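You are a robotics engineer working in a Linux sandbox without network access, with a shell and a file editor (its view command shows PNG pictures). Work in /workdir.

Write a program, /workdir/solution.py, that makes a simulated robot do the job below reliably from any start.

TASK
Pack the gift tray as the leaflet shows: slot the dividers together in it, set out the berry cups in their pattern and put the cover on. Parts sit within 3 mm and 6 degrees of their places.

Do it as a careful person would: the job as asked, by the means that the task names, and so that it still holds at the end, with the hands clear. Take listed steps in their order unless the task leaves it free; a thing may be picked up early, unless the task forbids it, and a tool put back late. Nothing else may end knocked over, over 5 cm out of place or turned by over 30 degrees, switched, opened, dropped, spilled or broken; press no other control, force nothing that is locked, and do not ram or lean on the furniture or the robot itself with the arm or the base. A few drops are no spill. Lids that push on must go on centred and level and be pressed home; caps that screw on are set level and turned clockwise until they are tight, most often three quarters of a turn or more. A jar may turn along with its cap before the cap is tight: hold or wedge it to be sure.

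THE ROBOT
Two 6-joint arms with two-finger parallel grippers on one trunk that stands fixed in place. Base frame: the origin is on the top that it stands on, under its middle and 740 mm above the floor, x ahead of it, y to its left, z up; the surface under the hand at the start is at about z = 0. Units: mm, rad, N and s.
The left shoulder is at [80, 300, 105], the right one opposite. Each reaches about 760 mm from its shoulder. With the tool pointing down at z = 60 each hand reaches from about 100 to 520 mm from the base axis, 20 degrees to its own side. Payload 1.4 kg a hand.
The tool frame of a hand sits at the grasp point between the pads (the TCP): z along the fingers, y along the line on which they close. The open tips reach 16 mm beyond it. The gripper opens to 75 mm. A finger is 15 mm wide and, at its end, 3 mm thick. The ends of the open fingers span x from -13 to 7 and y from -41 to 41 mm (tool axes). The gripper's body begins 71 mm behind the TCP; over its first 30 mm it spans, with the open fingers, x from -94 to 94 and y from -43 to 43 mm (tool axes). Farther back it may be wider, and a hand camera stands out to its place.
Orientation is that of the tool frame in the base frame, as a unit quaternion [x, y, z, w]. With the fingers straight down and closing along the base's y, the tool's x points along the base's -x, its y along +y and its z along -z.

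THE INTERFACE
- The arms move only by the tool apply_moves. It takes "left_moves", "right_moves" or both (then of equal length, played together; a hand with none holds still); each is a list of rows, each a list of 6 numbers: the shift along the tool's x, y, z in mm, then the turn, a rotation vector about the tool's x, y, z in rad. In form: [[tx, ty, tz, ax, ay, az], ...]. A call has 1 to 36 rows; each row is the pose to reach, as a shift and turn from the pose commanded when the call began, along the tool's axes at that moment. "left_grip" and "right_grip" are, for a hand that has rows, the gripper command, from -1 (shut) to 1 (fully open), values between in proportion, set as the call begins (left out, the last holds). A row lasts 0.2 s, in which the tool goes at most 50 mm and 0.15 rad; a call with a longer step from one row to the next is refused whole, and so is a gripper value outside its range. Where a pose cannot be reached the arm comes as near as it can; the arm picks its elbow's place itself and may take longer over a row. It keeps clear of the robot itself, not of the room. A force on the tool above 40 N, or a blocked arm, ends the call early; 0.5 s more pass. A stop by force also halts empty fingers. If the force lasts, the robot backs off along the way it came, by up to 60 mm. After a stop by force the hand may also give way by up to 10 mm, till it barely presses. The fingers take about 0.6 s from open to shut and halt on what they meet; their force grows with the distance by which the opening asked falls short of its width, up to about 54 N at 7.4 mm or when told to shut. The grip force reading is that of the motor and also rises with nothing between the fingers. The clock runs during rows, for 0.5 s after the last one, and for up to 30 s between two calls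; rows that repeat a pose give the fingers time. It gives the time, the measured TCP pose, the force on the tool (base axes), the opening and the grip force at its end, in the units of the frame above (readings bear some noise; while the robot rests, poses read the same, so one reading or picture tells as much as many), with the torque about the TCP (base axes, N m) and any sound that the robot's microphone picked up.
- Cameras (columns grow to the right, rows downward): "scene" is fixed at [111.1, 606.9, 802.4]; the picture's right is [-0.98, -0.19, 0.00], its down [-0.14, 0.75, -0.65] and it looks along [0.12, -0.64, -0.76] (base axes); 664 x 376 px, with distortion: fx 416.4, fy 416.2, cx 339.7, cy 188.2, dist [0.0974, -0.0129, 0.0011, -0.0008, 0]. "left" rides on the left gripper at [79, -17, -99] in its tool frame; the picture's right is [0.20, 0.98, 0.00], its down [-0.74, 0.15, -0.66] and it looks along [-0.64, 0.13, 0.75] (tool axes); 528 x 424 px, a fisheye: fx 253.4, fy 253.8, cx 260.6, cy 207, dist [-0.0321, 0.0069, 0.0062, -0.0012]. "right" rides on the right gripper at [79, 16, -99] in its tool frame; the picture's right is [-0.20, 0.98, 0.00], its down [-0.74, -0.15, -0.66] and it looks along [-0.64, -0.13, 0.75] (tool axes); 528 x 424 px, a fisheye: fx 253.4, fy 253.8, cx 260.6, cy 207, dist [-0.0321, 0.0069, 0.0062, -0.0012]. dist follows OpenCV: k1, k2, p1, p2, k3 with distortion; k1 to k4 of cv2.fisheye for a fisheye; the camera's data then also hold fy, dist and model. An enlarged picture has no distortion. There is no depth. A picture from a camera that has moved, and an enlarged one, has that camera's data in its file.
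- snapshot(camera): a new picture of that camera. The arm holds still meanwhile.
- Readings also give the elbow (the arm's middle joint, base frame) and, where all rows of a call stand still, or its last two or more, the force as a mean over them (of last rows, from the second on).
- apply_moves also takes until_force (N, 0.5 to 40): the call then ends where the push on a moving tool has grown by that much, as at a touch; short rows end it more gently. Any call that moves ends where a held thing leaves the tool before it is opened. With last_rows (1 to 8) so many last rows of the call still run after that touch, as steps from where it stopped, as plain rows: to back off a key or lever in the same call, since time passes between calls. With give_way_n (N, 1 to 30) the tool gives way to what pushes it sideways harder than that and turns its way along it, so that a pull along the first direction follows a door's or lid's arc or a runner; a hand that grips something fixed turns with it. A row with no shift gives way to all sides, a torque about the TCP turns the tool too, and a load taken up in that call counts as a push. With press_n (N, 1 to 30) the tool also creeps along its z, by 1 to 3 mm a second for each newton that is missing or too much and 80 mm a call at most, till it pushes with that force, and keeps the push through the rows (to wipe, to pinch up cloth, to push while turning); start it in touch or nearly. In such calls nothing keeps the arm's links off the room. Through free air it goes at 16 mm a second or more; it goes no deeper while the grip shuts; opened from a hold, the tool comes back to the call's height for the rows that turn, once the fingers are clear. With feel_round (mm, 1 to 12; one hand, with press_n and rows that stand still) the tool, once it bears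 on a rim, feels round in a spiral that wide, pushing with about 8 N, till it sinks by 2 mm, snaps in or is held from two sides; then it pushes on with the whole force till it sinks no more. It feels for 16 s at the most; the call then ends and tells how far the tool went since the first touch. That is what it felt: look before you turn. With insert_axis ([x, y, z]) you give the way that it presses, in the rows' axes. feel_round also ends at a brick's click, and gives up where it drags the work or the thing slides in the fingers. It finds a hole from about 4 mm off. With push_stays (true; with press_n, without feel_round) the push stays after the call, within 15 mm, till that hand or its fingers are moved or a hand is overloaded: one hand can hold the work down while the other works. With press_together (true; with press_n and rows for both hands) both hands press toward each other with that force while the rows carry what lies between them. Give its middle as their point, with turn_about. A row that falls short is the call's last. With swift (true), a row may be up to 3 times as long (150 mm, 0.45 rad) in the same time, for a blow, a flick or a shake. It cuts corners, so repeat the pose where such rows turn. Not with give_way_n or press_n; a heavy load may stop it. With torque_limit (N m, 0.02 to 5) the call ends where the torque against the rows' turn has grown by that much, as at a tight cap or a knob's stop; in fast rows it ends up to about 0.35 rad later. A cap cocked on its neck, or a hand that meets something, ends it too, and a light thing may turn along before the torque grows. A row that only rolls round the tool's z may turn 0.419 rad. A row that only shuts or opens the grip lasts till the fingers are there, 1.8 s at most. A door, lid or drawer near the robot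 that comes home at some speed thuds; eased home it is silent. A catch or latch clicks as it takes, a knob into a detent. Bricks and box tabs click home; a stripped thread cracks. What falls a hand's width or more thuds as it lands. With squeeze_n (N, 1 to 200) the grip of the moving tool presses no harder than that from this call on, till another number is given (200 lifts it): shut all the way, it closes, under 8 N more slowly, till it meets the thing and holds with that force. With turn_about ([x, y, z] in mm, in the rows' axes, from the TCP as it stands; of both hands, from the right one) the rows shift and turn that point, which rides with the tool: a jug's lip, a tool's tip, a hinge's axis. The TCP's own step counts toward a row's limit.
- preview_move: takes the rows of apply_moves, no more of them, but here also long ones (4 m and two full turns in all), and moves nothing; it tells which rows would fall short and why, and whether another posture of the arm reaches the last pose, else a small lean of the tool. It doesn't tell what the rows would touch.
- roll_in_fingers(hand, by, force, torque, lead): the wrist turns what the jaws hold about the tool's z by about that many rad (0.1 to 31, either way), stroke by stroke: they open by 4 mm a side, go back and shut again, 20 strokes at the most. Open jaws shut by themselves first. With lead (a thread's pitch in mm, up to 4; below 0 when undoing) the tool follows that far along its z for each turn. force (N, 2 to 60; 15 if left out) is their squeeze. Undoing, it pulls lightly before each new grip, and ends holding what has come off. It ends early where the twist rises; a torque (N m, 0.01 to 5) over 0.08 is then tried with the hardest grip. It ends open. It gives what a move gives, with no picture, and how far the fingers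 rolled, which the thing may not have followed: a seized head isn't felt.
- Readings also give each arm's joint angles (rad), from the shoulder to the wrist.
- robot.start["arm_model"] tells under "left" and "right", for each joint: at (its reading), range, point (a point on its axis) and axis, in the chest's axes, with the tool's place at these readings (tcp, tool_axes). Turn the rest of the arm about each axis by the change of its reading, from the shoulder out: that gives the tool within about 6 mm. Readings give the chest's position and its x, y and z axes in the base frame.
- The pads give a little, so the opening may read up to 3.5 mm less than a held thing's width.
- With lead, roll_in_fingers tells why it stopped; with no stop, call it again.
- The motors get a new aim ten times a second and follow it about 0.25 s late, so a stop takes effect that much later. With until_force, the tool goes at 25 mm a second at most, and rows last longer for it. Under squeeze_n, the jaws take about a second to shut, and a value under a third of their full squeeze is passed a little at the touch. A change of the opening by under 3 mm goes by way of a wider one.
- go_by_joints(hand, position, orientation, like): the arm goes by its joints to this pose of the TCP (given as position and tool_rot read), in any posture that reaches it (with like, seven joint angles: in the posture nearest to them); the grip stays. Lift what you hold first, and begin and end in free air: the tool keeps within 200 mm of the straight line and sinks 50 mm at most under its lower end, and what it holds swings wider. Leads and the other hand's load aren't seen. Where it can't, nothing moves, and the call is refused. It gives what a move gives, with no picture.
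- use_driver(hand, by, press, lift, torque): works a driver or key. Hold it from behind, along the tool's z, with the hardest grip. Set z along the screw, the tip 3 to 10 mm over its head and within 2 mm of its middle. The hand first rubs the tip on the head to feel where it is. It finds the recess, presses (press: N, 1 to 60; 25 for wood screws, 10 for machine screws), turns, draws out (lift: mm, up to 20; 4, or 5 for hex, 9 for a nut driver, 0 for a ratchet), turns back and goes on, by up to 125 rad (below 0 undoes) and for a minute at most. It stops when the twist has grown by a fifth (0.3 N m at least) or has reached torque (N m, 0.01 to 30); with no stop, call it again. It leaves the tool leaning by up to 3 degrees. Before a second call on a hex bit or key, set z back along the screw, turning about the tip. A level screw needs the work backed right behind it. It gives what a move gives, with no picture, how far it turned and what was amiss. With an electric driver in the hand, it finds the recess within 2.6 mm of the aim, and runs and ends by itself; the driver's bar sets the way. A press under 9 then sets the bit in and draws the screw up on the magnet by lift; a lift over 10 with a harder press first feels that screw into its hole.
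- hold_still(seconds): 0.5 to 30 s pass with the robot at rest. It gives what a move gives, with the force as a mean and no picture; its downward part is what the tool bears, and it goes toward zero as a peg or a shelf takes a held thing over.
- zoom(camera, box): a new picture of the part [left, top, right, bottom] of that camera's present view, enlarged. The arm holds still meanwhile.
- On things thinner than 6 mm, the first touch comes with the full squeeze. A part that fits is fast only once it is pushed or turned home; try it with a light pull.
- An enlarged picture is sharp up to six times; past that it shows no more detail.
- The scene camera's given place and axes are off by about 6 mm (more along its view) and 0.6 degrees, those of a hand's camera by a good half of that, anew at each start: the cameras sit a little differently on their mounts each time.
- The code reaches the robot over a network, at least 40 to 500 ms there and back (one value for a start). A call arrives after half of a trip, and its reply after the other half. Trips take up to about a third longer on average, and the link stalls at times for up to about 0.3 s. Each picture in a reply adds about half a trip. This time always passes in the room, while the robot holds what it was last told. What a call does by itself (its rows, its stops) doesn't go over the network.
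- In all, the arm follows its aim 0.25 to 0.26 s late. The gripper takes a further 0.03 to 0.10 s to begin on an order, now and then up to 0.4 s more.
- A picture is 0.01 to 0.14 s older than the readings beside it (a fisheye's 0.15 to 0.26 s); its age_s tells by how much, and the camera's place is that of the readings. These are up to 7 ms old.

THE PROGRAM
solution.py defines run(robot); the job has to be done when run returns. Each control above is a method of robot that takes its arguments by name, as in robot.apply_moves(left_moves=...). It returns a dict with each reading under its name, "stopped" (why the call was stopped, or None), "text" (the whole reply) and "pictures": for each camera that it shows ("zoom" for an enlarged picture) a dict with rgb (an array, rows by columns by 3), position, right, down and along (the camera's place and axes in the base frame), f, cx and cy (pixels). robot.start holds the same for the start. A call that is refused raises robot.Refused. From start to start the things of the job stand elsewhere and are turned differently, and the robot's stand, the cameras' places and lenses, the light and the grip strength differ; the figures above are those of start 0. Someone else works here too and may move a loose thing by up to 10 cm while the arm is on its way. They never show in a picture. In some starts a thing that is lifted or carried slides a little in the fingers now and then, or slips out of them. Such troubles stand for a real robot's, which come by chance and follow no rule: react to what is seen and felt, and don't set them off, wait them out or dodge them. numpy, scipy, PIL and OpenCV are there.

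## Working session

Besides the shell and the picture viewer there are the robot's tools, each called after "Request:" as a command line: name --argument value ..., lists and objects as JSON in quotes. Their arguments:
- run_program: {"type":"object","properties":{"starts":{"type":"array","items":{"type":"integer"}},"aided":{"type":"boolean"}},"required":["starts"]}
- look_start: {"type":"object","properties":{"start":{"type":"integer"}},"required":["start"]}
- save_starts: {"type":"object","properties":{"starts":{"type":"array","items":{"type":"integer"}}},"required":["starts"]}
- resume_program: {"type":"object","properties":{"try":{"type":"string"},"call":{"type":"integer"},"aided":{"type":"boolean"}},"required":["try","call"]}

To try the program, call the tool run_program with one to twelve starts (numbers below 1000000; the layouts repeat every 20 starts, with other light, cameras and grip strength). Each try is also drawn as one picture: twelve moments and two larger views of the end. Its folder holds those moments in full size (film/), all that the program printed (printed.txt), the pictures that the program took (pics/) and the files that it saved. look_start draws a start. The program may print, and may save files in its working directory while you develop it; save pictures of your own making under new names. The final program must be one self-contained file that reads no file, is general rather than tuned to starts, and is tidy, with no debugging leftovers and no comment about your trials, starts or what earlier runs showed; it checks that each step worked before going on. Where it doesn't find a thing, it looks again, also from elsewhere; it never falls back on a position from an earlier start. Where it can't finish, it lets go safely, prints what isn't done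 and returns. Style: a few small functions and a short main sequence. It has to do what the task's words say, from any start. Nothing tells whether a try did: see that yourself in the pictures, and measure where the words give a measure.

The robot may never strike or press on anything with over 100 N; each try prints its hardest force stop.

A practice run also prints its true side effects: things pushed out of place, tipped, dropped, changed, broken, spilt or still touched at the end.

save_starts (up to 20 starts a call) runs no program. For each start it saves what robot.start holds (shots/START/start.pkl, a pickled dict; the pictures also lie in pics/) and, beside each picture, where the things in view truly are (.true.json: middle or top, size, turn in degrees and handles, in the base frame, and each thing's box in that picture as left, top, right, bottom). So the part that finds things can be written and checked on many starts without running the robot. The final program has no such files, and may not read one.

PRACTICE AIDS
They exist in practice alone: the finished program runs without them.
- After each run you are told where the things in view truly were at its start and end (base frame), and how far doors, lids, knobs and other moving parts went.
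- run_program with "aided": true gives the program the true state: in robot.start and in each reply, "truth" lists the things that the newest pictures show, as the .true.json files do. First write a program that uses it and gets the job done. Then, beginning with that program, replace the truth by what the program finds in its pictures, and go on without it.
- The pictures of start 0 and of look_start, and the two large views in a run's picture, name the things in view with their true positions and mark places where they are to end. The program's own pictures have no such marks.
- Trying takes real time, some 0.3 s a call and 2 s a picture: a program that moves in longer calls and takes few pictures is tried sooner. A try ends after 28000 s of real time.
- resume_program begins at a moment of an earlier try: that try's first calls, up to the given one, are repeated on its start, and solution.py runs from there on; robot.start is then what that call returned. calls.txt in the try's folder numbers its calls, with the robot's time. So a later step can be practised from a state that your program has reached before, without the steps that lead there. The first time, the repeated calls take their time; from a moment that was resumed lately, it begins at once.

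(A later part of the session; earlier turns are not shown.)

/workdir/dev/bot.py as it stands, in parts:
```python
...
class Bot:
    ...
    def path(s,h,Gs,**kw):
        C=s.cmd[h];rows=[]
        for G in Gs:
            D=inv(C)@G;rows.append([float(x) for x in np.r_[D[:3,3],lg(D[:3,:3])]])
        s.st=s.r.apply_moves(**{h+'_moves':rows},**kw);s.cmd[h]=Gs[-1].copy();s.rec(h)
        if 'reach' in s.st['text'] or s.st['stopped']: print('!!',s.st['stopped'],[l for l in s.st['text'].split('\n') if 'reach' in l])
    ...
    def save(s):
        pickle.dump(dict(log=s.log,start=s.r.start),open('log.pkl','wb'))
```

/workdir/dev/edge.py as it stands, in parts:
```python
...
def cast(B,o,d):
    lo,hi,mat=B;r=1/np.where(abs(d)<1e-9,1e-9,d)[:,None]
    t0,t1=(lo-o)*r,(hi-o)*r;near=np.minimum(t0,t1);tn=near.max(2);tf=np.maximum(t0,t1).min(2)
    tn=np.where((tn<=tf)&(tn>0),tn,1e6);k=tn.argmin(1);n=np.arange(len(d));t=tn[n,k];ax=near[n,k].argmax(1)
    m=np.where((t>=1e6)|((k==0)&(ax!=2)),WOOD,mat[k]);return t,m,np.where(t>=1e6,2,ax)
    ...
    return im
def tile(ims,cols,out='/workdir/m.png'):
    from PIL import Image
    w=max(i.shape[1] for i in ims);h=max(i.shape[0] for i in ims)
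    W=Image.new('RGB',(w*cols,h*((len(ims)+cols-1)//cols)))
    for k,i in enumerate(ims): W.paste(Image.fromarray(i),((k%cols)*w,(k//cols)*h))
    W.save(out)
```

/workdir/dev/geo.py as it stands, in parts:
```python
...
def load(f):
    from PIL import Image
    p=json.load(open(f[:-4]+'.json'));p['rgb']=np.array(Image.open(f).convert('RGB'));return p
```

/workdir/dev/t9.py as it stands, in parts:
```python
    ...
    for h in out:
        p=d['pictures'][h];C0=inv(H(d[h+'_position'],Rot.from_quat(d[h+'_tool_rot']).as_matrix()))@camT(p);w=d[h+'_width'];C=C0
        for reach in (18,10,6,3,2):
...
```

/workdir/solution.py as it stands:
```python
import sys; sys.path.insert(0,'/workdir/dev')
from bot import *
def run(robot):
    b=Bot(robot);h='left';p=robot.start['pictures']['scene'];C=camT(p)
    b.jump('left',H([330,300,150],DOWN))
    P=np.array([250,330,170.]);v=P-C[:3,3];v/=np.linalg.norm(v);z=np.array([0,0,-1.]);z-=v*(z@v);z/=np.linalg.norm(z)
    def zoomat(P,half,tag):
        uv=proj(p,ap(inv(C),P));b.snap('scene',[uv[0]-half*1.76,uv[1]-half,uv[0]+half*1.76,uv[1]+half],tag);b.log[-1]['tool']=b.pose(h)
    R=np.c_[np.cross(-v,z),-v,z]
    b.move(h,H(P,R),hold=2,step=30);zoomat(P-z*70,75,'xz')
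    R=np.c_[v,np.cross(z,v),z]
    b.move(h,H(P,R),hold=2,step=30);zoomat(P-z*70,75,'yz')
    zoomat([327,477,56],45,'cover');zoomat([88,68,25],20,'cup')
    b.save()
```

```bash
mkdir -p /workdir/src; cd /workdir; cat > src/a_geometry.py <<'E'
"""Packs the berry gift tray: gold dividers, white dividers, berry cups, cover.

Everything is reckoned in the tray's frame: origin on the table under the tray's middle,
x away from the robot, y to its left, z up; mm and rad. The joint readings are some degrees
off, so each picture of a hand camera is matched to the tray and its board, which corrects
a model of the arm. Parts are measured in the same pictures, before, in and after the grip.
"""
import itertools

import cv2
import numpy as np
from numpy.linalg import inv, norm
from scipy.spatial.transform import Rotation

# The kit.
BOARD_Z, FLOOR_Z, RIM_Z = 12.0, 15.0, 45.0
BOARD = ((-115, -370, 0), (215, 370, BOARD_Z))
MAT = ((-112, -367.5, 0), (212.5, 367.5, BOARD_Z))
STRIP_HALF = np.array([84.0, 1.0, 14.0])
PITCH = 56.0


class Failed(Exception):
    """A step that did not work."""


# ---------------------------------------------------------------- geometry

def pose(shift=(0, 0, 0), turn=(0, 0, 0)):
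    """4 x 4 transforms from shifts and rotation vectors."""
    shift, turn = np.broadcast_arrays(np.array(shift, float), np.array(turn, float))
    out = np.zeros(shift.shape[:-1] + (4, 4))
    out[..., :3, :3] = Rotation.from_rotvec(turn.reshape(-1, 3).copy()).as_matrix().reshape(out.shape[:-2] + (3, 3))
    out[..., :3, 3], out[..., 3, 3] = shift, 1
    return out


def pose6(x):
    return pose(x[..., :3], x[..., 3:])


def vector6(transform):
    """The inverse of pose6."""
    turn = Rotation.from_matrix(transform[..., :3, :3].reshape(-1, 3, 3)).as_rotvec()
    return np.concatenate([transform[..., :3, 3], turn.reshape(transform.shape[:-2] + (3,))], -1)


def about(axis, degrees):
    return pose(turn=np.radians(degrees) * np.eye(3)["xyz".index(axis)])


def moved(transform, points):
    return np.asarray(points, float) @ transform[..., :3, :3].swapaxes(-1, -2) + transform[..., None, :3, 3]


def unit(v):
    return v / (norm(v, axis=-1, keepdims=True) + 1e-12)


def raised(transform, height):
    return pose((0, 0, height)) @ transform


def gap(goal, now):
    """Shift and turn from one pose to another, in the tray's axes."""
    turn = vector6(goal @ inv(now))[..., 3:]
    return np.concatenate([goal[..., :3, 3] - now[..., :3, 3], turn], -1)


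def lean(transform):
    """Degrees between the pose's z and the vertical."""
    return np.degrees(np.arccos(np.clip(transform[2, 2], -1, 1)))


def spread(shift, degrees):
    """Covariance of a pose from its standard deviations."""
    return np.diag(np.r_[np.broadcast_to(shift, 3), np.radians(np.broadcast_to(degrees, 3))] ** 2 + 1e-12)


DOWN = about("y", 180)
E
cat > src/b_picture.py <<'E'


# ---------------------------------------------------------------- pictures

TEAL, PURPLE, WOOD, WHITE, PINK, DARK, LEAF, RED, RIBBON, BLACK, OTHER = (1 << k for k in range(11))
GOLD, ANY = WOOD, (1 << 11) - 1


def colour_labels(red, blue, light):
    """One colour bit a pixel, from log(R/G), log(B/G) and the brightness."""
    neutral = (abs(red - 0.02) < 0.14) & (abs(blue + 0.04) < 0.15)
    rules = [(BLACK, (light < 14) | (neutral & (light < 56))),
             (TEAL, (red < -0.13) & (blue > -0.22)),
             (PURPLE, (blue > 0.22) & (red > 0.05) & (blue > red - 0.1)),
             (RIBBON, (red > 0.48) & (blue > 0.08)),
             (RED, red > 0.7),
             (LEAF, (red < 0.03) & (blue < -0.33)),
             (WHITE, neutral),
             (PINK, (red > 0.15) & (blue > -0.1)),
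             (DARK, (red > 0.24) & (red + blue > -0.02) & (light < 110)),
             (WOOD, blue < -0.18)]
    return np.select([rule for _, rule in rules], [label for label, _ in rules], OTHER).astype(np.uint16)


class Picture:
    """A picture with its lens and colour labels. cast sums up the colour of the mat in that camera."""

    def __init__(self, data, cast):
        self.focal = np.array([data["f"], data.get("fy", data["f"])])
        self.centre = np.array([data["cx"], data["cy"]])
        self.fisheye = data.get("model") == "fisheye"
        self.bend = np.r_[1, data.get("dist", [0, 0])[:4 if self.fisheye else 2]][::-1]
        self.camera = pose(data["position"], Rotation.from_matrix(np.c_[data["right"], data["down"], data["along"]]).as_rotvec())
        self.rgb = cv2.GaussianBlur(data["rgb"].astype(np.float32), (0, 0), 0.6)
        logs, light = np.log(self.rgb + 4), self.rgb.mean(2)
        red, blue = logs[..., 0] - logs[..., 1], logs[..., 2] - logs[..., 1]
        mat = (red < -0.11) & (abs(blue) < 0.2) & (light > 45)
        if mat.sum() > 500:
            cast += mat.sum() * np.array([np.median(red[mat]) + 0.24, np.median(blue[mat]), 1])
        self.labels = colour_labels(red - cast[0] / cast[2], blue - cast[1] / cast[2], light)
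        self.hidden = cv2.dilate((cv2.blur(light, (5, 5)) < 5).astype(np.uint8), np.ones((7, 7)))

    def pixels(self, points):
        """Where points, given in the camera's frame, appear."""
        across = np.hypot(points[..., 0], points[..., 1]) + 1e-9
        angle = np.arctan2(across, points[..., 2])
        radius = np.minimum(angle, 1.7) if self.fisheye else np.tan(np.minimum(angle, 1.0))
        return points[..., :2] * (radius * np.polyval(self.bend, radius ** 2) / across)[..., None] * self.focal + self.centre

    def rays(self, pixels):
        flat = (pixels - self.centre) / self.focal
        radius = bent = norm(flat, axis=-1, keepdims=True)
        for _ in range(6):
            radius = bent / np.polyval(self.bend, radius ** 2)
        angle = radius if self.fisheye else np.arctan(radius)
        return np.concatenate([unit(flat) * np.sin(angle), np.cos(angle)], -1)

    def labels_at(self, pixels):
        """The labels at these pixels; 0 outside the picture and behind the gripper."""
        last = np.array(self.labels.shape[::-1]) - 1
        u, v = np.moveaxis(np.clip(np.rint(pixels), 0, last).astype(int), -1, 0)
        return self.labels[v, u] * (((pixels >= 1) & (pixels < last)).all(-1) & (self.hidden[v, u] == 0))

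    def edges(self, pixels, normals, inner, outer, reach, by_light):
        """How far along each normal the colour turns from inner to outer, or NaN."""
        steps = np.arange(-reach - 5, reach + 5.1, 0.5)
        lines = (pixels[:, None] + steps[:, None] * normals[:, None]).astype(np.float32)
        side = (normals[:, None, ::-1] * (1, -1)).astype(np.float32)
        rgb = sum(cv2.remap(self.rgb, lines + s * side, None, cv2.INTER_LINEAR, borderMode=cv2.BORDER_REPLICATE) for s in (-1, 1)) / 2
        labels, at = self.labels_at(lines), np.arange(10, len(steps) - 10)
        slope = rgb[:, at + 1] - rgb[:, at - 1]
        light = slope @ (0.3, 0.59, 0.11)
        hue = np.hypot(slope[..., 0] - slope[..., 1], slope[..., 2] - slope[..., 1])
        alike = (inner == outer)[:, None]
        strength = np.where(alike, -light, np.hypot(hue, by_light * light))
        before, after = (np.bitwise_or.reduce([labels[:, at + s * k] for k in range(2, 9)]) for s in (-1, 1))
        fits = (before & inner[:, None] > 0) & (after & outer[:, None] > 0) & (labels[:, at - 3] > 0) & (labels[:, at + 3] > 0)
        fits &= alike | (labels[:, at + 7] & inner[:, None] == 0) & (labels[:, at - 4] & outer[:, None] & ~inner[:, None] & (TEAL | PURPLE) == 0)
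        peak = (strength >= np.roll(strength, 1, 1)) & (strength >= np.roll(strength, -1, 1)) & (strength > 3)
        score = (fits & peak) * strength * np.exp(-0.5 * (steps[at] / reach) ** 2)
        best, row = score[:, 1:-1].argmax(1) + 1, np.arange(len(pixels))
        a, b, c = (strength[row, best + k] for k in (-1, 0, 1))
        offset = steps[at[best]] + 0.5 * np.clip((a - c) / (2 * (a - 2 * b + c) - 1e-9), -0.5, 0.5)
        return np.where(score[row, best] > 0, offset, np.nan)


class Boxes:
    """A thing made of coloured boxes (low corner, high corner, colour), seen against a background colour."""

    def __init__(self, boxes, background, by_light=0.0, spacing=3.0):
        self.low, self.high, self.colour = (np.array(column) for column in zip(*boxes))
        self.background, self.by_light = background, by_light
        points, along = [], []
        for low, high, axis in ((*box[:2], axis) for box in boxes for axis in range(3)):
            choices = [(low[k], high[k]) for k in range(3)]
            length = high[axis] - low[axis]
            if length > 8:
                choices[axis] = np.linspace(low[axis] + 3, high[axis] - 3, int(length / spacing))
                points += itertools.product(*choices)
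                along += [np.eye(3)[axis]] * (len(points) - len(along))
        self.points, self.along = np.array(points, float), np.array(along)

    def first_hit(self, eye, rays):
        """Distance, colour and whether it is a top face, for each ray."""
        with np.errstate(divide="ignore", invalid="ignore"):
            ends = np.array([(corner - eye) / rays[:, None] for corner in (self.low, self.high)])
        enter, leave = ends.min(0), ends.max(0).min(2)
        distance = np.where((enter.max(2) <= leave) & (leave > 0), enter.max(2), np.inf)
        row, box = np.arange(len(rays)), distance.argmin(1)
        distance, top = distance[row, box], enter[row, box].argmax(1) == 2
        missed = np.isinf(distance) | (self.colour[box] == TEAL) & ~top
        return distance, np.where(missed, self.background, self.colour[box]), top

    def outline(self, picture, seen):
        """Edge points in view, their normals in the picture and the colours on both sides."""
        eye = inv(seen)[:3, 3]
        keep = picture.labels_at(picture.pixels(moved(seen, self.points))) > 0
        keep[keep] = self.first_hit(eye, unit(self.points[keep] - eye))[0] > norm(self.points[keep] - eye, axis=1) - 0.3
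        points = self.points[keep]
        pixels = picture.pixels(moved(seen, points))
        normals = unit(picture.pixels(moved(seen, points + 0.3 * self.along[keep])) - pixels)[:, ::-1] * (1, -1)
        (_, inner, top), (_, outer, outer_top) = (self.first_hit(eye, picture.rays(pixels + s * normals) @ seen[:3, :3]) for s in (-1.2, 1.2))
        flip = np.where(inner == outer, outer_top, (inner == self.background) | (inner == TEAL) & (outer != self.background))
        keep = (inner != outer) | (inner == PURPLE) & (top != outer_top)
        normals[flip] *= -1
        return points[keep], normals[keep], np.where(flip, outer, inner)[keep], np.where(flip, inner, outer)[keep]


def fit(picture, shape, seen_at, mean, cov, reaches, start=None):
    """Matches a shape's outline to the picture. seen_at gives its pose in the camera from parameters
    with this prior. Returns them, their covariance and the share of the outline that was matched."""
    x, nudges = np.array(mean if start is None else start, float), np.sqrt(np.diag(cov)) * 1e-3
    prior = inv(cov)
    for reach in reaches:
        seen = seen_at(x)
        points, normals, inner, outer = shape.outline(picture, seen)
        if reach > 3:
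            points, normals, inner, outer = (a[inner != outer] for a in (points, normals, inner, outer))
        if len(points) < 8:
            return np.array(mean, float), cov, 0.0
        pixels = picture.pixels(moved(seen, points))
        offset = picture.edges(pixels, normals, inner, outer, reach, shape.by_light)
        found = ~np.isnan(offset)
        points, normals, goal = points[found], normals[found], (pixels * normals).sum(1)[found] + offset[found]
        for scale in np.maximum(reach / np.array([2.5, 4, 6]), 0.55):
            poses = seen_at(x + np.vstack([0 * x, np.diag(nudges)]))
            misses = (picture.pixels(moved(poses, points)) * normals).sum(-1) - goal
            slopes, miss = ((misses[1:] - misses[0]) / nudges[:, None]).T, misses[0]
            weights = 0.25 / (scale ** 2 + miss ** 2)
            information = prior + slopes.T @ (slopes * weights[:, None])
            x = x - np.linalg.solve(information, slopes.T @ (weights * miss) + prior @ (x - mean))
    return x, inv(information), (abs(miss) < 1.2).sum() / len(pixels)


def fit_pose(picture, shape, guess, cov, reaches):
    """A thing's pose in the tray's frame, from a guess with this covariance in its own axes."""
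    seen = inv(picture.camera) @ guess
    x, _, share = fit(picture, shape, lambda x: seen @ pose6(x), np.zeros(6), cov, reaches)
    return guess @ pose6(x), share


SCENE = Boxes([(*MAT, TEAL), ((-97, -97, BOARD_Z), (97, 97, FLOOR_Z), PURPLE),
               ((-87, -87, FLOOR_Z), (-85, 87, RIM_Z), PURPLE), ((85, -87, FLOOR_Z), (87, 87, RIM_Z), PURPLE),
               ((-87, -87, FLOOR_Z), (87, -85, RIM_Z), PURPLE), ((-87, 85, FLOOR_Z), (87, 87, RIM_Z), PURPLE)], WOOD)


class Fingertips:
    """The outline of both fingertips at an opening, in the tool's frame."""
    by_light = 1.5
    LINES = [((6.8, 1.8, 14), (6.6, 5.6, -6), 16), ((4, 0, 16.2), (-4, 0, 16.1), 5),
             ((-7.3, 0, 14), (-19.9, 0, 0), 10), ((5.2, 1, 16.9), (5.2, 2, 16.9), 4)]

    def __init__(self, width):
        points = np.vstack([np.linspace(a, b, n) for a, b, n in self.LINES])
        ahead = points + np.vstack([np.tile(np.subtract(b, a) * 0.01, (n, 1)) for a, b, n in self.LINES])
        self.points, self.ahead, self.inside = (np.vstack([(p + (0, width / 2, 0)) * (1, s, 1) for s in (-1, 1)])
                                                for p in (points, ahead, np.tile((2.0, 1, 2), (len(points), 1))))

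    def outline(self, picture, seen):
        pixels, ahead, inside = (picture.pixels(moved(seen, p)) for p in (self.points, self.ahead, self.inside))
        normals = unit(ahead - pixels)[:, ::-1] * (1, -1)
        normals *= np.sign(((pixels - inside) * normals).sum(1))[:, None]
        grey = np.full(len(pixels), BLACK | WHITE | OTHER)
        return self.points, normals, grey, ANY & ~grey


def hide_gripper(picture, lens, width):
    """Marks the pixels that the fingers and the gripper's body cover."""
    tip = [(6.8, 2, 16), (5, 0, 16.5), (-5.5, 0, 16), (-5.5, 2, 16), (6.8, 7, -14), (-30, 0, -14), (6.8, 0, -14)]
    root = tip[4:] + [(10, 0, -66), (10, 27, -66), (-45, 0, -40), (-45, 12, -40)]
    parts = [(np.array(part) + (0, width / 2, 0)) * (1, s, 1) for part in (tip, root) for s in (-1, 1)]
    parts.append([(12, y, -66) for y in range(-70, 71, 10)] + [(0, -70, -150), (0, 70, -150)])
    for part in parts:
        hull = cv2.convexHull(np.rint(picture.pixels(moved(inv(lens), part))).astype(np.int32))
        cv2.fillConvexPoly(picture.hidden, hull, 1)
        cv2.polylines(picture.hidden, [hull], True, 1, 3)


def find_tray(pictures):
    """The tray's pose in the base frame, roughly: where a purple square lies on the teal mat."""
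    cell = 6.0
    xs, ys = np.arange(-150, 750, cell), np.arange(-900, 900, cell)
    grid = np.stack(np.meshgrid(xs, ys, [22.0], indexing="ij"), -1)[:, :, 0]
    labels = np.array([p.labels_at(p.pixels(moved(inv(p.camera), grid))) for p in pictures])
    purple, teal, wood = ((labels == colour).any(0).astype(np.float32) for colour in (PURPLE, TEAL, WOOD))
    best = (0, None)
    for yaw in range(-30, 31, 3):
        steps = np.arange(-75, 76) * cell
        x, y, _ = np.moveaxis(np.stack(np.meshgrid(steps, steps, [0], indexing="ij"), -1)[:, :, 0] @ about("z", yaw)[:3, :3], -1, 0)
        tray = np.maximum(abs(x), abs(y)) < 94
        mat = (x > MAT[0][0]) & (x < MAT[1][0]) & (abs(y) < MAT[1][1]) & ~tray
        kernels = (3.0 * tray - mat, mat - 2.0 * tray, -1.0 * (mat | tray))
        score = sum(cv2.filter2D(seen, -1, kernel, borderType=cv2.BORDER_CONSTANT) for seen, kernel in zip((purple, teal, wood), kernels))
        i, j = np.unravel_index(score.argmax(), score.shape)
        if score[i, j] > best[0]:
            best = (score[i, j], pose((xs[i], ys[j], 0)) @ about("z", yaw))
    return best[1] if best[0] > 1200 else None
E
cat > dev/mk.py <<'E'
import glob,sys
src=''.join(open(f).read() for f in sorted(glob.glob('/workdir/src/*.py')))
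open('/workdir/main.py','w').write(src)
if len(sys.argv)>1:
    foot='' if sys.argv[1]=='final' else open('/workdir/dev/foot.py').read()+''.join(open('/workdir/dev/'+a).read() for a in sys.argv[1:] if a!='dev')
    open('/workdir/solution.py','w').write(src+foot)
E
cat > dev/view.py <<'E'
import sys,pickle,glob,json,os
sys.path.insert(0,'/workdir')
from main import *
from PIL import Image
np.set_printoptions(linewidth=200,precision=2,suppress=True)
PAL={TEAL:(0,150,150),PURPLE:(130,0,220),WOOD:(200,160,60),WHITE:(255,255,255),PINK:(255,150,200),DARK:(120,50,0),LEAF:(0,220,0),RED:(255,0,0),RIBBON:(255,0,130),BLACK:(0,0,0),OTHER:(100,100,255)}
def lab(p):
    o=np.zeros(p.labels.shape+(3,),np.uint8)
    for k,c in PAL.items(): o[p.labels==k]=c
    o[p.hidden>0]=o[p.hidden>0]//3+40;return o
def tile(ims,cols,out='/workdir/m.png'):
    w=max(i.shape[1] for i in ims);h=max(i.shape[0] for i in ims)
    W=Image.new('RGB',(w*cols,h*((len(ims)+cols-1)//cols)))
    for k,i in enumerate(ims): W.paste(Image.fromarray(np.clip(i,0,255).astype(np.uint8)),((k%cols)*w,(k//cols)*h))
    W.save(out)
def over(im,p,shape,seen,z=1,off=(0,0),reach=2):
    P,n,i,o=shape.outline(p,seen)
    if not len(P): return im
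    uv=p.pixels(moved(seen,P));d=p.edges(uv,n,i,o,reach,shape.by_light)
    for u,e in zip(uv,d): cv2.circle(im,tuple(np.round((u-off+.5)*z-.5).astype(int)),0 if z<2 else 1,(255,0,0) if np.isnan(e) else (0,255,0) if abs(e)<1.2 else (255,255,0),-1)
    return im
def big(p,z=1): return np.ascontiguousarray(cv2.resize(np.clip(p.rgb,0,255).astype(np.uint8),None,fx=z,fy=z,interpolation=cv2.INTER_CUBIC))
E
cd dev; python mk.py; cat > t11.py <<'E'
from view import *
ims=[]
for s in range(20):
    d=pickle.load(open(f'/workdir/shots/{s}/start.pkl','rb'))
    P={c:Picture(d['pictures'][c],np.array([0,0,100.])) for c in d['pictures']}
    tb=[t for c in P for t in json.load(open(f'/workdir/shots/{s}/pics/000_{c}.true.json'))['things'] if 'board' in t['name']][0]['centre']
    o=[]
    for h in ('left','right'):
        p=P[h];lens=inv(pose(d[h+'_position'],Rotation.from_quat(d[h+'_tool_rot']).as_rotvec()))@p.camera
        x,c,sh=fit(p,Fingertips(d[h+'_width']),lambda x:inv(lens@pose6(x)),np.zeros(6),spread(3.5,.35),(18,10,6,3,2))
        o.append(np.r_[(lens@pose6(x))[:3,3]-lens[:3,3],sh]);hide_gripper(p,lens@pose6(x),d[h+'_width'])
    T=find_tray(list(P.values()));print(s,None if T is None else (vector6(T)*[1,1,1,1,1,57.3]-[tb[0]-50,tb[1],0,0,0,0])[[0,1,5]],*o)
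    if s in (7,9,14,17,19,3): p=P['left' if s==14 else 'right'];ims+=[big(p),lab(p)]
tile(ims,4)
E
python t11.py
```

```text
0 [-2. -4.  0.] [-0.83  0.55 -0.59  0.6 ] [-2.02  0.18 -1.26  0.84]
1 [-8.  0. -3.] [-1.86  0.79 -4.14  0.33] [-5.19 -3.43  0.24  0.69]
2 [-2.  4.  0.] [-0.19  1.74  3.38  0.71] [ 2.    1.63 -3.62  0.74]Traceback (most recent call last):
  File "/workdir/dev/t11.py", line 6, in <module>
    tb=[t for c in P for t in json.load(open(f'/workdir/shots/{s}/pics/000_{c}.true.json'))['things'] if 'board' in t['name']][0]['centre']
       ~~~~~~~~~~~~~~~~~~~~~~~~~~~~~~~~~~~~~~~~~~~~~~~~~~~~~~~~~~~~~~~~~~~~~~~~~~~~~~~~~~~~~~~~~~~~~~~~~~~~~~~~~~~~~~~~~~~~~~~^^^
IndexError: list index out of range
```

View /workdir/m.png

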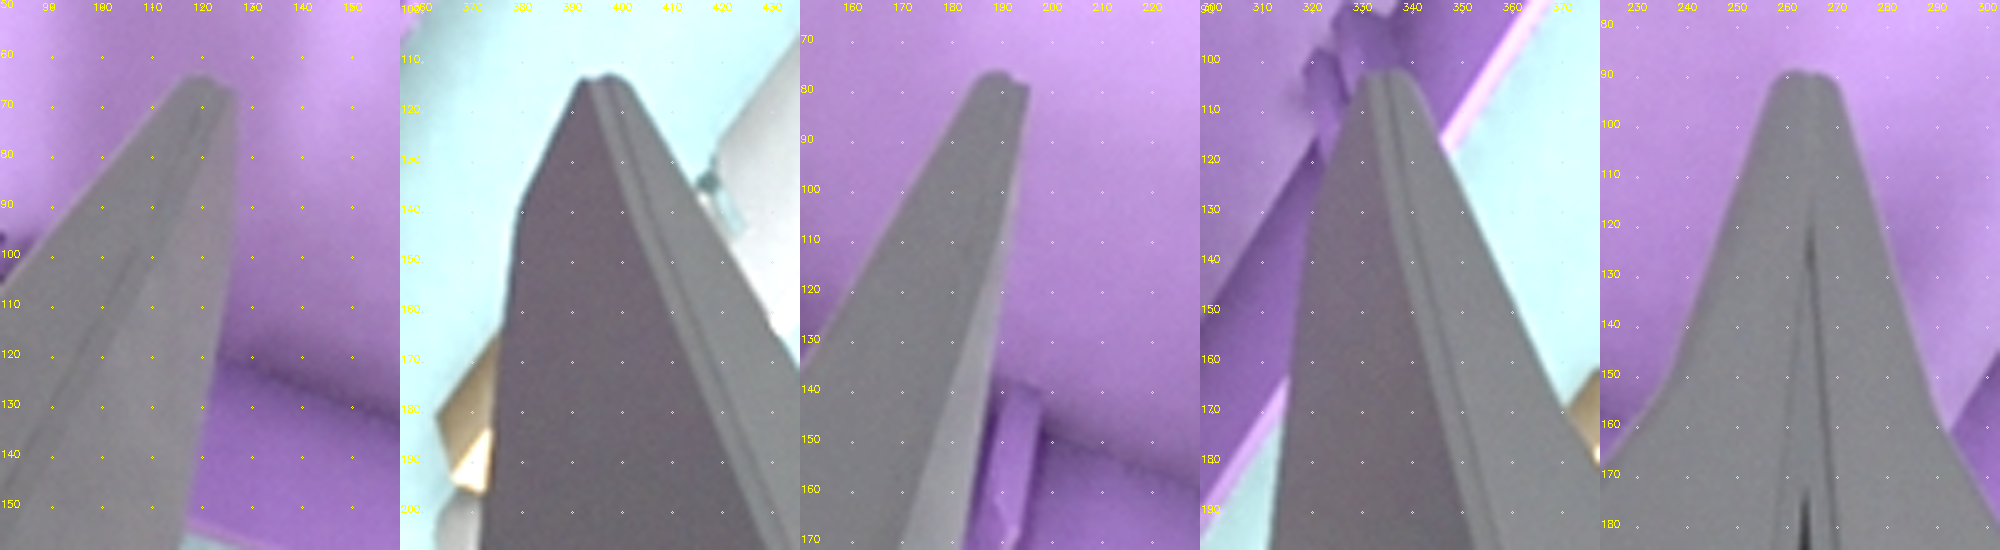

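```bash
cd /workdir; python - <<'E'
f='src/b_picture.py';s=open(f).read()
s=s.replace("""        normals *= np.sign(((pixels - inside) * normals).sum(1))[:, None]
        grey = np.full(len(pixels), BLACK | WHITE | OTHER)
        return self.points, normals, grey, ANY & ~grey
""","""        normals *= np.sign(((inside - pixels) * normals).sum(1))[:, None]
        return self.points, normals, np.full(len(pixels), ANY), np.full(len(pixels), ANY)
""").replace("""    by_light = 1.5
    LINES""","""    by_light = 1.0
    LINES""")
s=s.replace("""        if reach > 3:
            points, normals, inner, outer = (a[inner != outer] for a in (points, normals, inner, outer))
""","""        if reach > 3:
            points, normals, inner, outer = (a[inner & outer != PURPLE] for a in (points, normals, inner, outer))
""")
open(f,'w').write(s)
E
cd dev; python mk.py; sed -i "s/^    tb=.*/    tb=max(t['centre'] for c in P for t in json.load(open(f'\/workdir\/shots\/{s}\/pics\/000_{c}.true.json'))['things'] if 'strip' in t['name']);tb=[tb[0]-135,tb[1]]/" t11.py; python t11.py
```

```text
0 [-2. -4.  0.] [-0.78  0.64 -0.78  0.91] [-1.97  0.11 -1.39  1.  ]
1 [-8.  0. -3.] [-6.86 -0.59  4.02  0.99] [-5.15 -3.57  0.34  1.  ]
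2 [-2.  4.  0.] [-0.21  1.87  3.36  1.  ] [ 2.    1.47 -3.56  1.  ]
3 [4. 4. 0.] [-3.73  4.86  6.38  1.  ] [ 3.96 -0.15 -2.32  1.  ]
4 [ -8. -24.   0.] [ 0.83  0.56 -2.42  0.99] [-4.59  4.36  3.37  1.  ]
5 [4. 2. 0.] [ 0.06  2.92 -1.95  1.  ] [ 3.03 -0.41 -1.16  0.91]
6 [-2. 10.  0.] [-4.1   0.63  0.3   1.  ] [2.53 1.47 3.53 1.  ]
7 [-8.  0.  0.] [-3.74  0.12  5.79  0.99] [-0.64 -3.34  2.78  1.  ]
8 [ 12. -10.   0.] [-2.29  1.05 -0.32  1.  ] [-3.33 -0.36 -0.06  1.  ]
9 [10.  2.  0.] [-0.87 -1.49  1.25  1.  ] [ 0.08  1.63 -0.11  0.99]
10 [-14.   2.  -3.] [-6.65  4.13  9.93  1.  ] [-6.42 -2.33  1.9   0.9 ]
11 [  4. -12.   0.] [-4.79  3.07  6.75  0.97] [-0.33 -1.1  -0.85  1.  ]
12 [ 4. -8.  0.] [ 2.01 -1.13 -0.27  1.  ] [-0.72 -1.92  0.37  0.99]
13 [-2.  4.  0.] [-0.25 -0.62 -1.32  1.  ] [-2.74 -1.93  5.82  0.96]
14 [52. 12. -9.] [-0.56 -1.44  1.31  0.99] [ 1.59 -5.25  3.09  0.97]
15 [  4. -12.   0.] [-4.92  0.28  3.07  0.99] [1.8  3.58 0.02 1.  ]
16 [-20.  -2.   0.] [-1.73 -1.08 -5.17  1.  ] [-7.01 -0.62 -0.47  0.99]
17 [-2. -6.  0.] [-1.42  1.62  1.14  1.  ] [-3.06 -0.33  5.39  1.  ]
18 [-8.  6.  0.] [-3.11 -0.94  3.52  0.99] [-1.92 -3.26  5.11  1.  ]
19 [34. -2.  0.] [-1.41 -1.39  3.58  0.97] [0.22 0.31 3.43 1.  ]
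```

View /workdir/m.png

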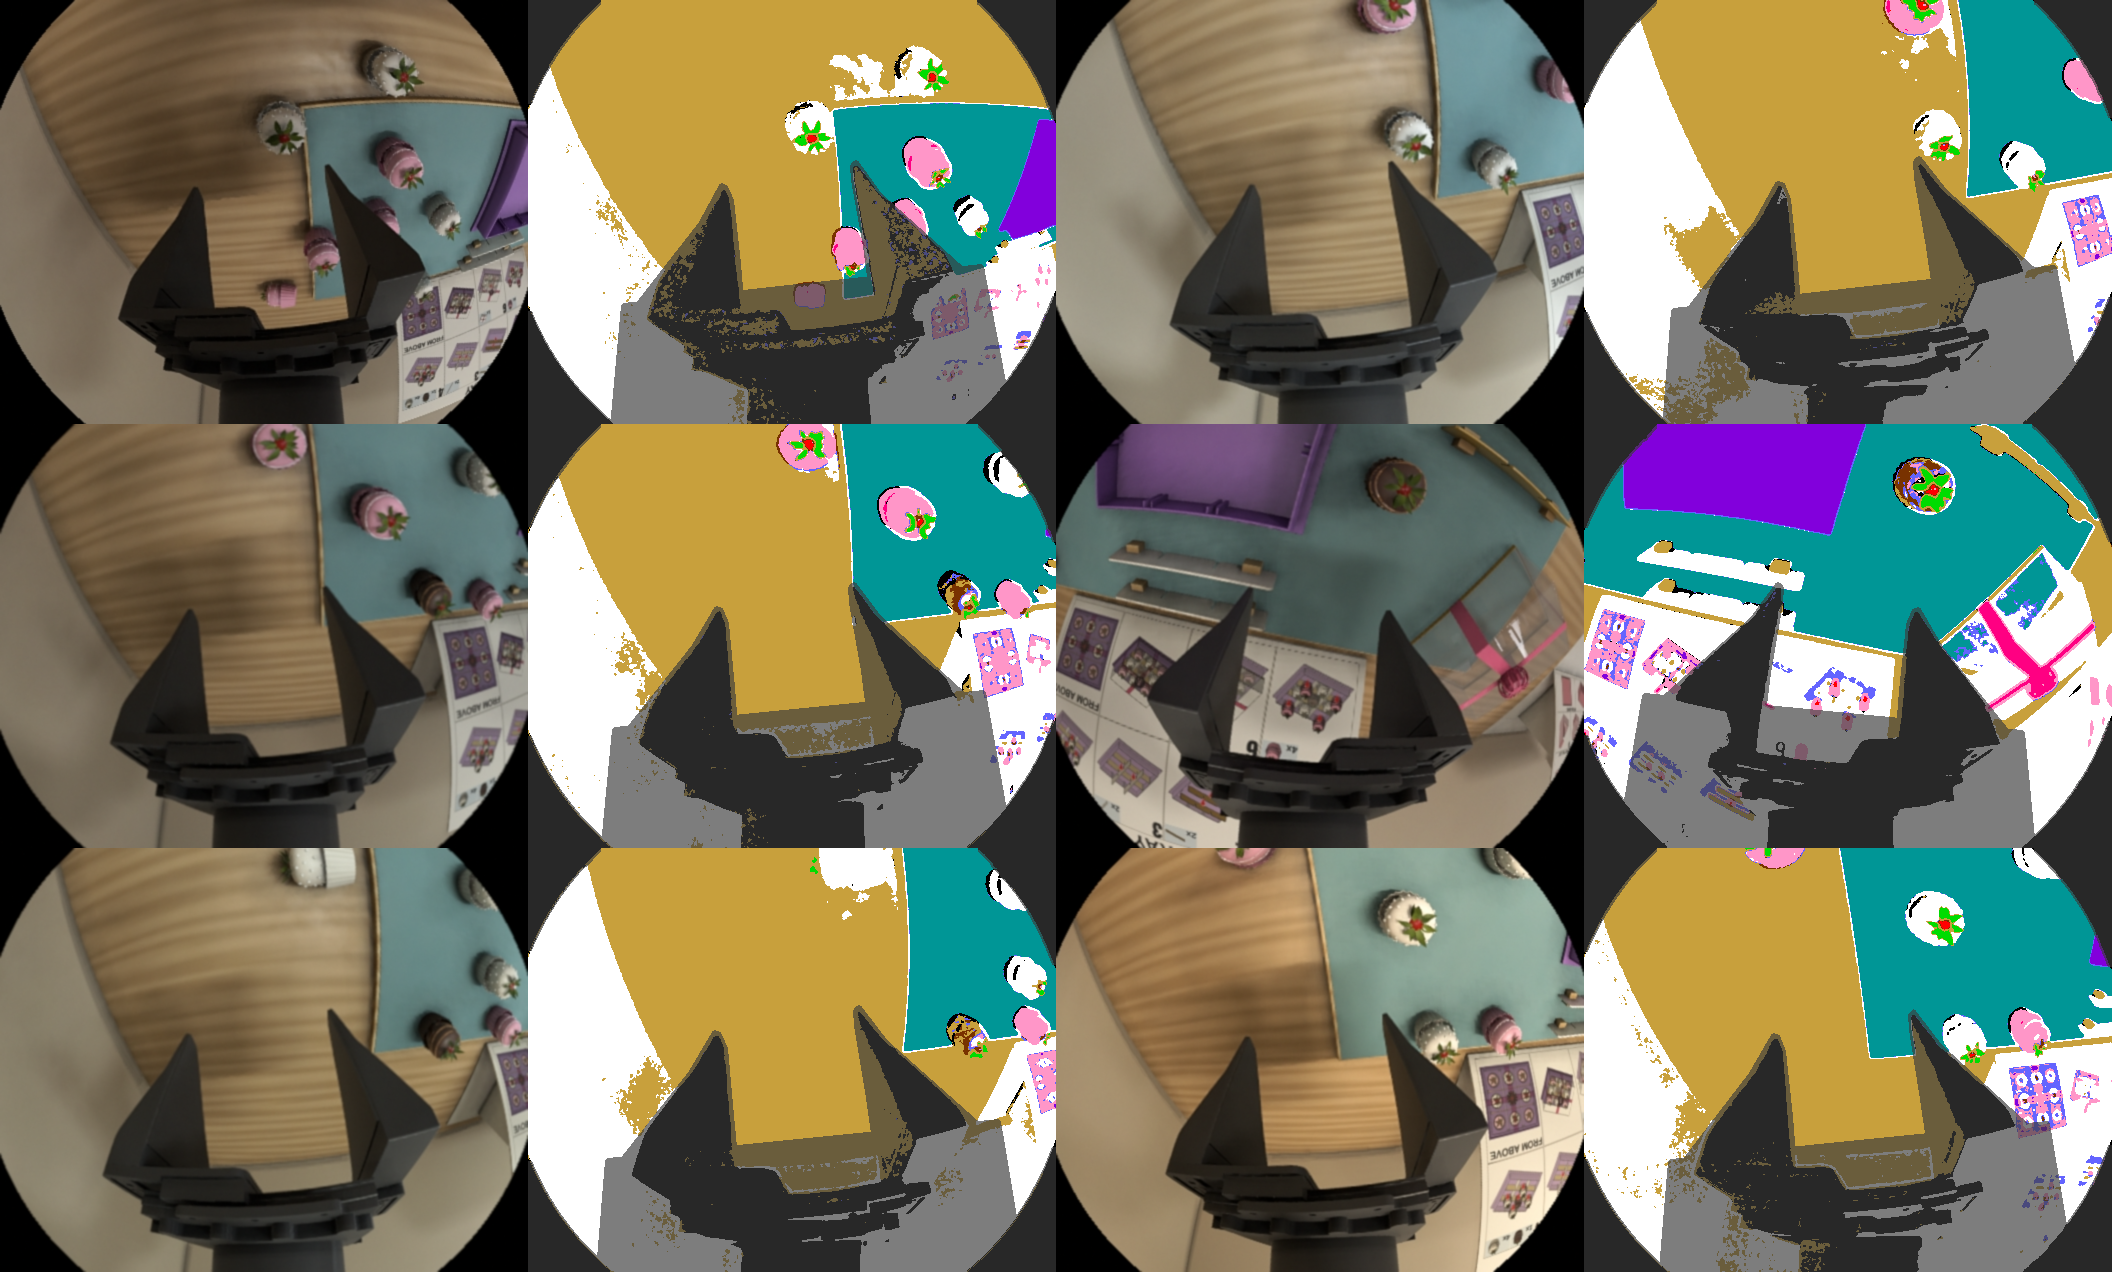

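```bash
cd /workdir; ls; ls src dev runs; cat src/a_geometry.py
```

```text
dev
m.png
main.py
mont.py
pics
runs
shots
solution.py
src
start0
tab.py
dev:
__pycache__
bot.py
cal_007_start12_left.pkl
cal_007_start12_right.pkl
cal_007_start20_left.pkl
cal_007_start20_right.pkl
col.py
edge.py
geo.py
mk.py
t1.py
t10.py
t11.py
t2.py
t3.py
t4.py
t5.py
t6.py
t7.py
t8.py
t9.py
view.py

runs:
002_start1
003_start2
004_start2
005_start2
006_start2
007_start12
007_start20
008_start12
009_start2
010_start8

src:
a_geometry.py
b_picture.py
"""Packs the berry gift tray: gold dividers, white dividers, berry cups, cover.

Everything is reckoned in the tray's frame: origin on the table under the tray's middle,
x away from the robot, y to its left, z up; mm and rad. The joint readings are some degrees
off, so each picture of a hand camera is matched to the tray and its board, which corrects
a model of the arm. Parts are measured in the same pictures, before, in and after the grip.
"""
import itertools

import cv2
import numpy as np
from numpy.linalg import inv, norm
from scipy.spatial.transform import Rotation

# The kit.
BOARD_Z, FLOOR_Z, RIM_Z = 12.0, 15.0, 45.0
BOARD = ((-115, -370, 0), (215, 370, BOARD_Z))
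MAT = ((-112, -367.5, 0), (212.5, 367.5, BOARD_Z))
STRIP_HALF = np.array([84.0, 1.0, 14.0])
PITCH = 56.0


class Failed(Exception):
    """A step that did not work."""


# ---------------------------------------------------------------- geometry

def pose(shift=(0, 0, 0), turn=(0, 0, 0)):
    """4 x 4 transforms from shifts and rotation vectors."""
    shift, turn = np.broadcast_arrays(np.array(shift, float), np.array(turn, float))
    out = np.zeros(shift.shape[:-1] + (4, 4))
    out[..., :3, :3] = Rotation.from_rotvec(turn.reshape(-1, 3).copy()).as_matrix().reshape(out.shape[:-2] + (3, 3))
    out[..., :3, 3], out[..., 3, 3] = shift, 1
    return out


def pose6(x):
    return pose(x[..., :3], x[..., 3:])


def vector6(transform):
    """The inverse of pose6."""
    turn = Rotation.from_matrix(transform[..., :3, :3].reshape(-1, 3, 3)).as_rotvec()
    return np.concatenate([transform[..., :3, 3], turn.reshape(transform.shape[:-2] + (3,))], -1)


def about(axis, degrees):
    return pose(turn=np.radians(degrees) * np.eye(3)["xyz".index(axis)])


def moved(transform, points):
    return np.asarray(points, float) @ transform[..., :3, :3].swapaxes(-1, -2) + transform[..., None, :3, 3]


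def unit(v):
    return v / (norm(v, axis=-1, keepdims=True) + 1e-12)


def raised(transform, height):
    return pose((0, 0, height)) @ transform


def gap(goal, now):
    """Shift and turn from one pose to another, in the tray's axes."""
    turn = vector6(goal @ inv(now))[..., 3:]
    return np.concatenate([goal[..., :3, 3] - now[..., :3, 3], turn], -1)


def lean(transform):
    """Degrees between the pose's z and the vertical."""
    return np.degrees(np.arccos(np.clip(transform[2, 2], -1, 1)))


def spread(shift, degrees):
    """Covariance of a pose from its standard deviations."""
    return np.diag(np.r_[np.broadcast_to(shift, 3), np.radians(np.broadcast_to(degrees, 3))] ** 2 + 1e-12)


DOWN = about("y", 180)
```

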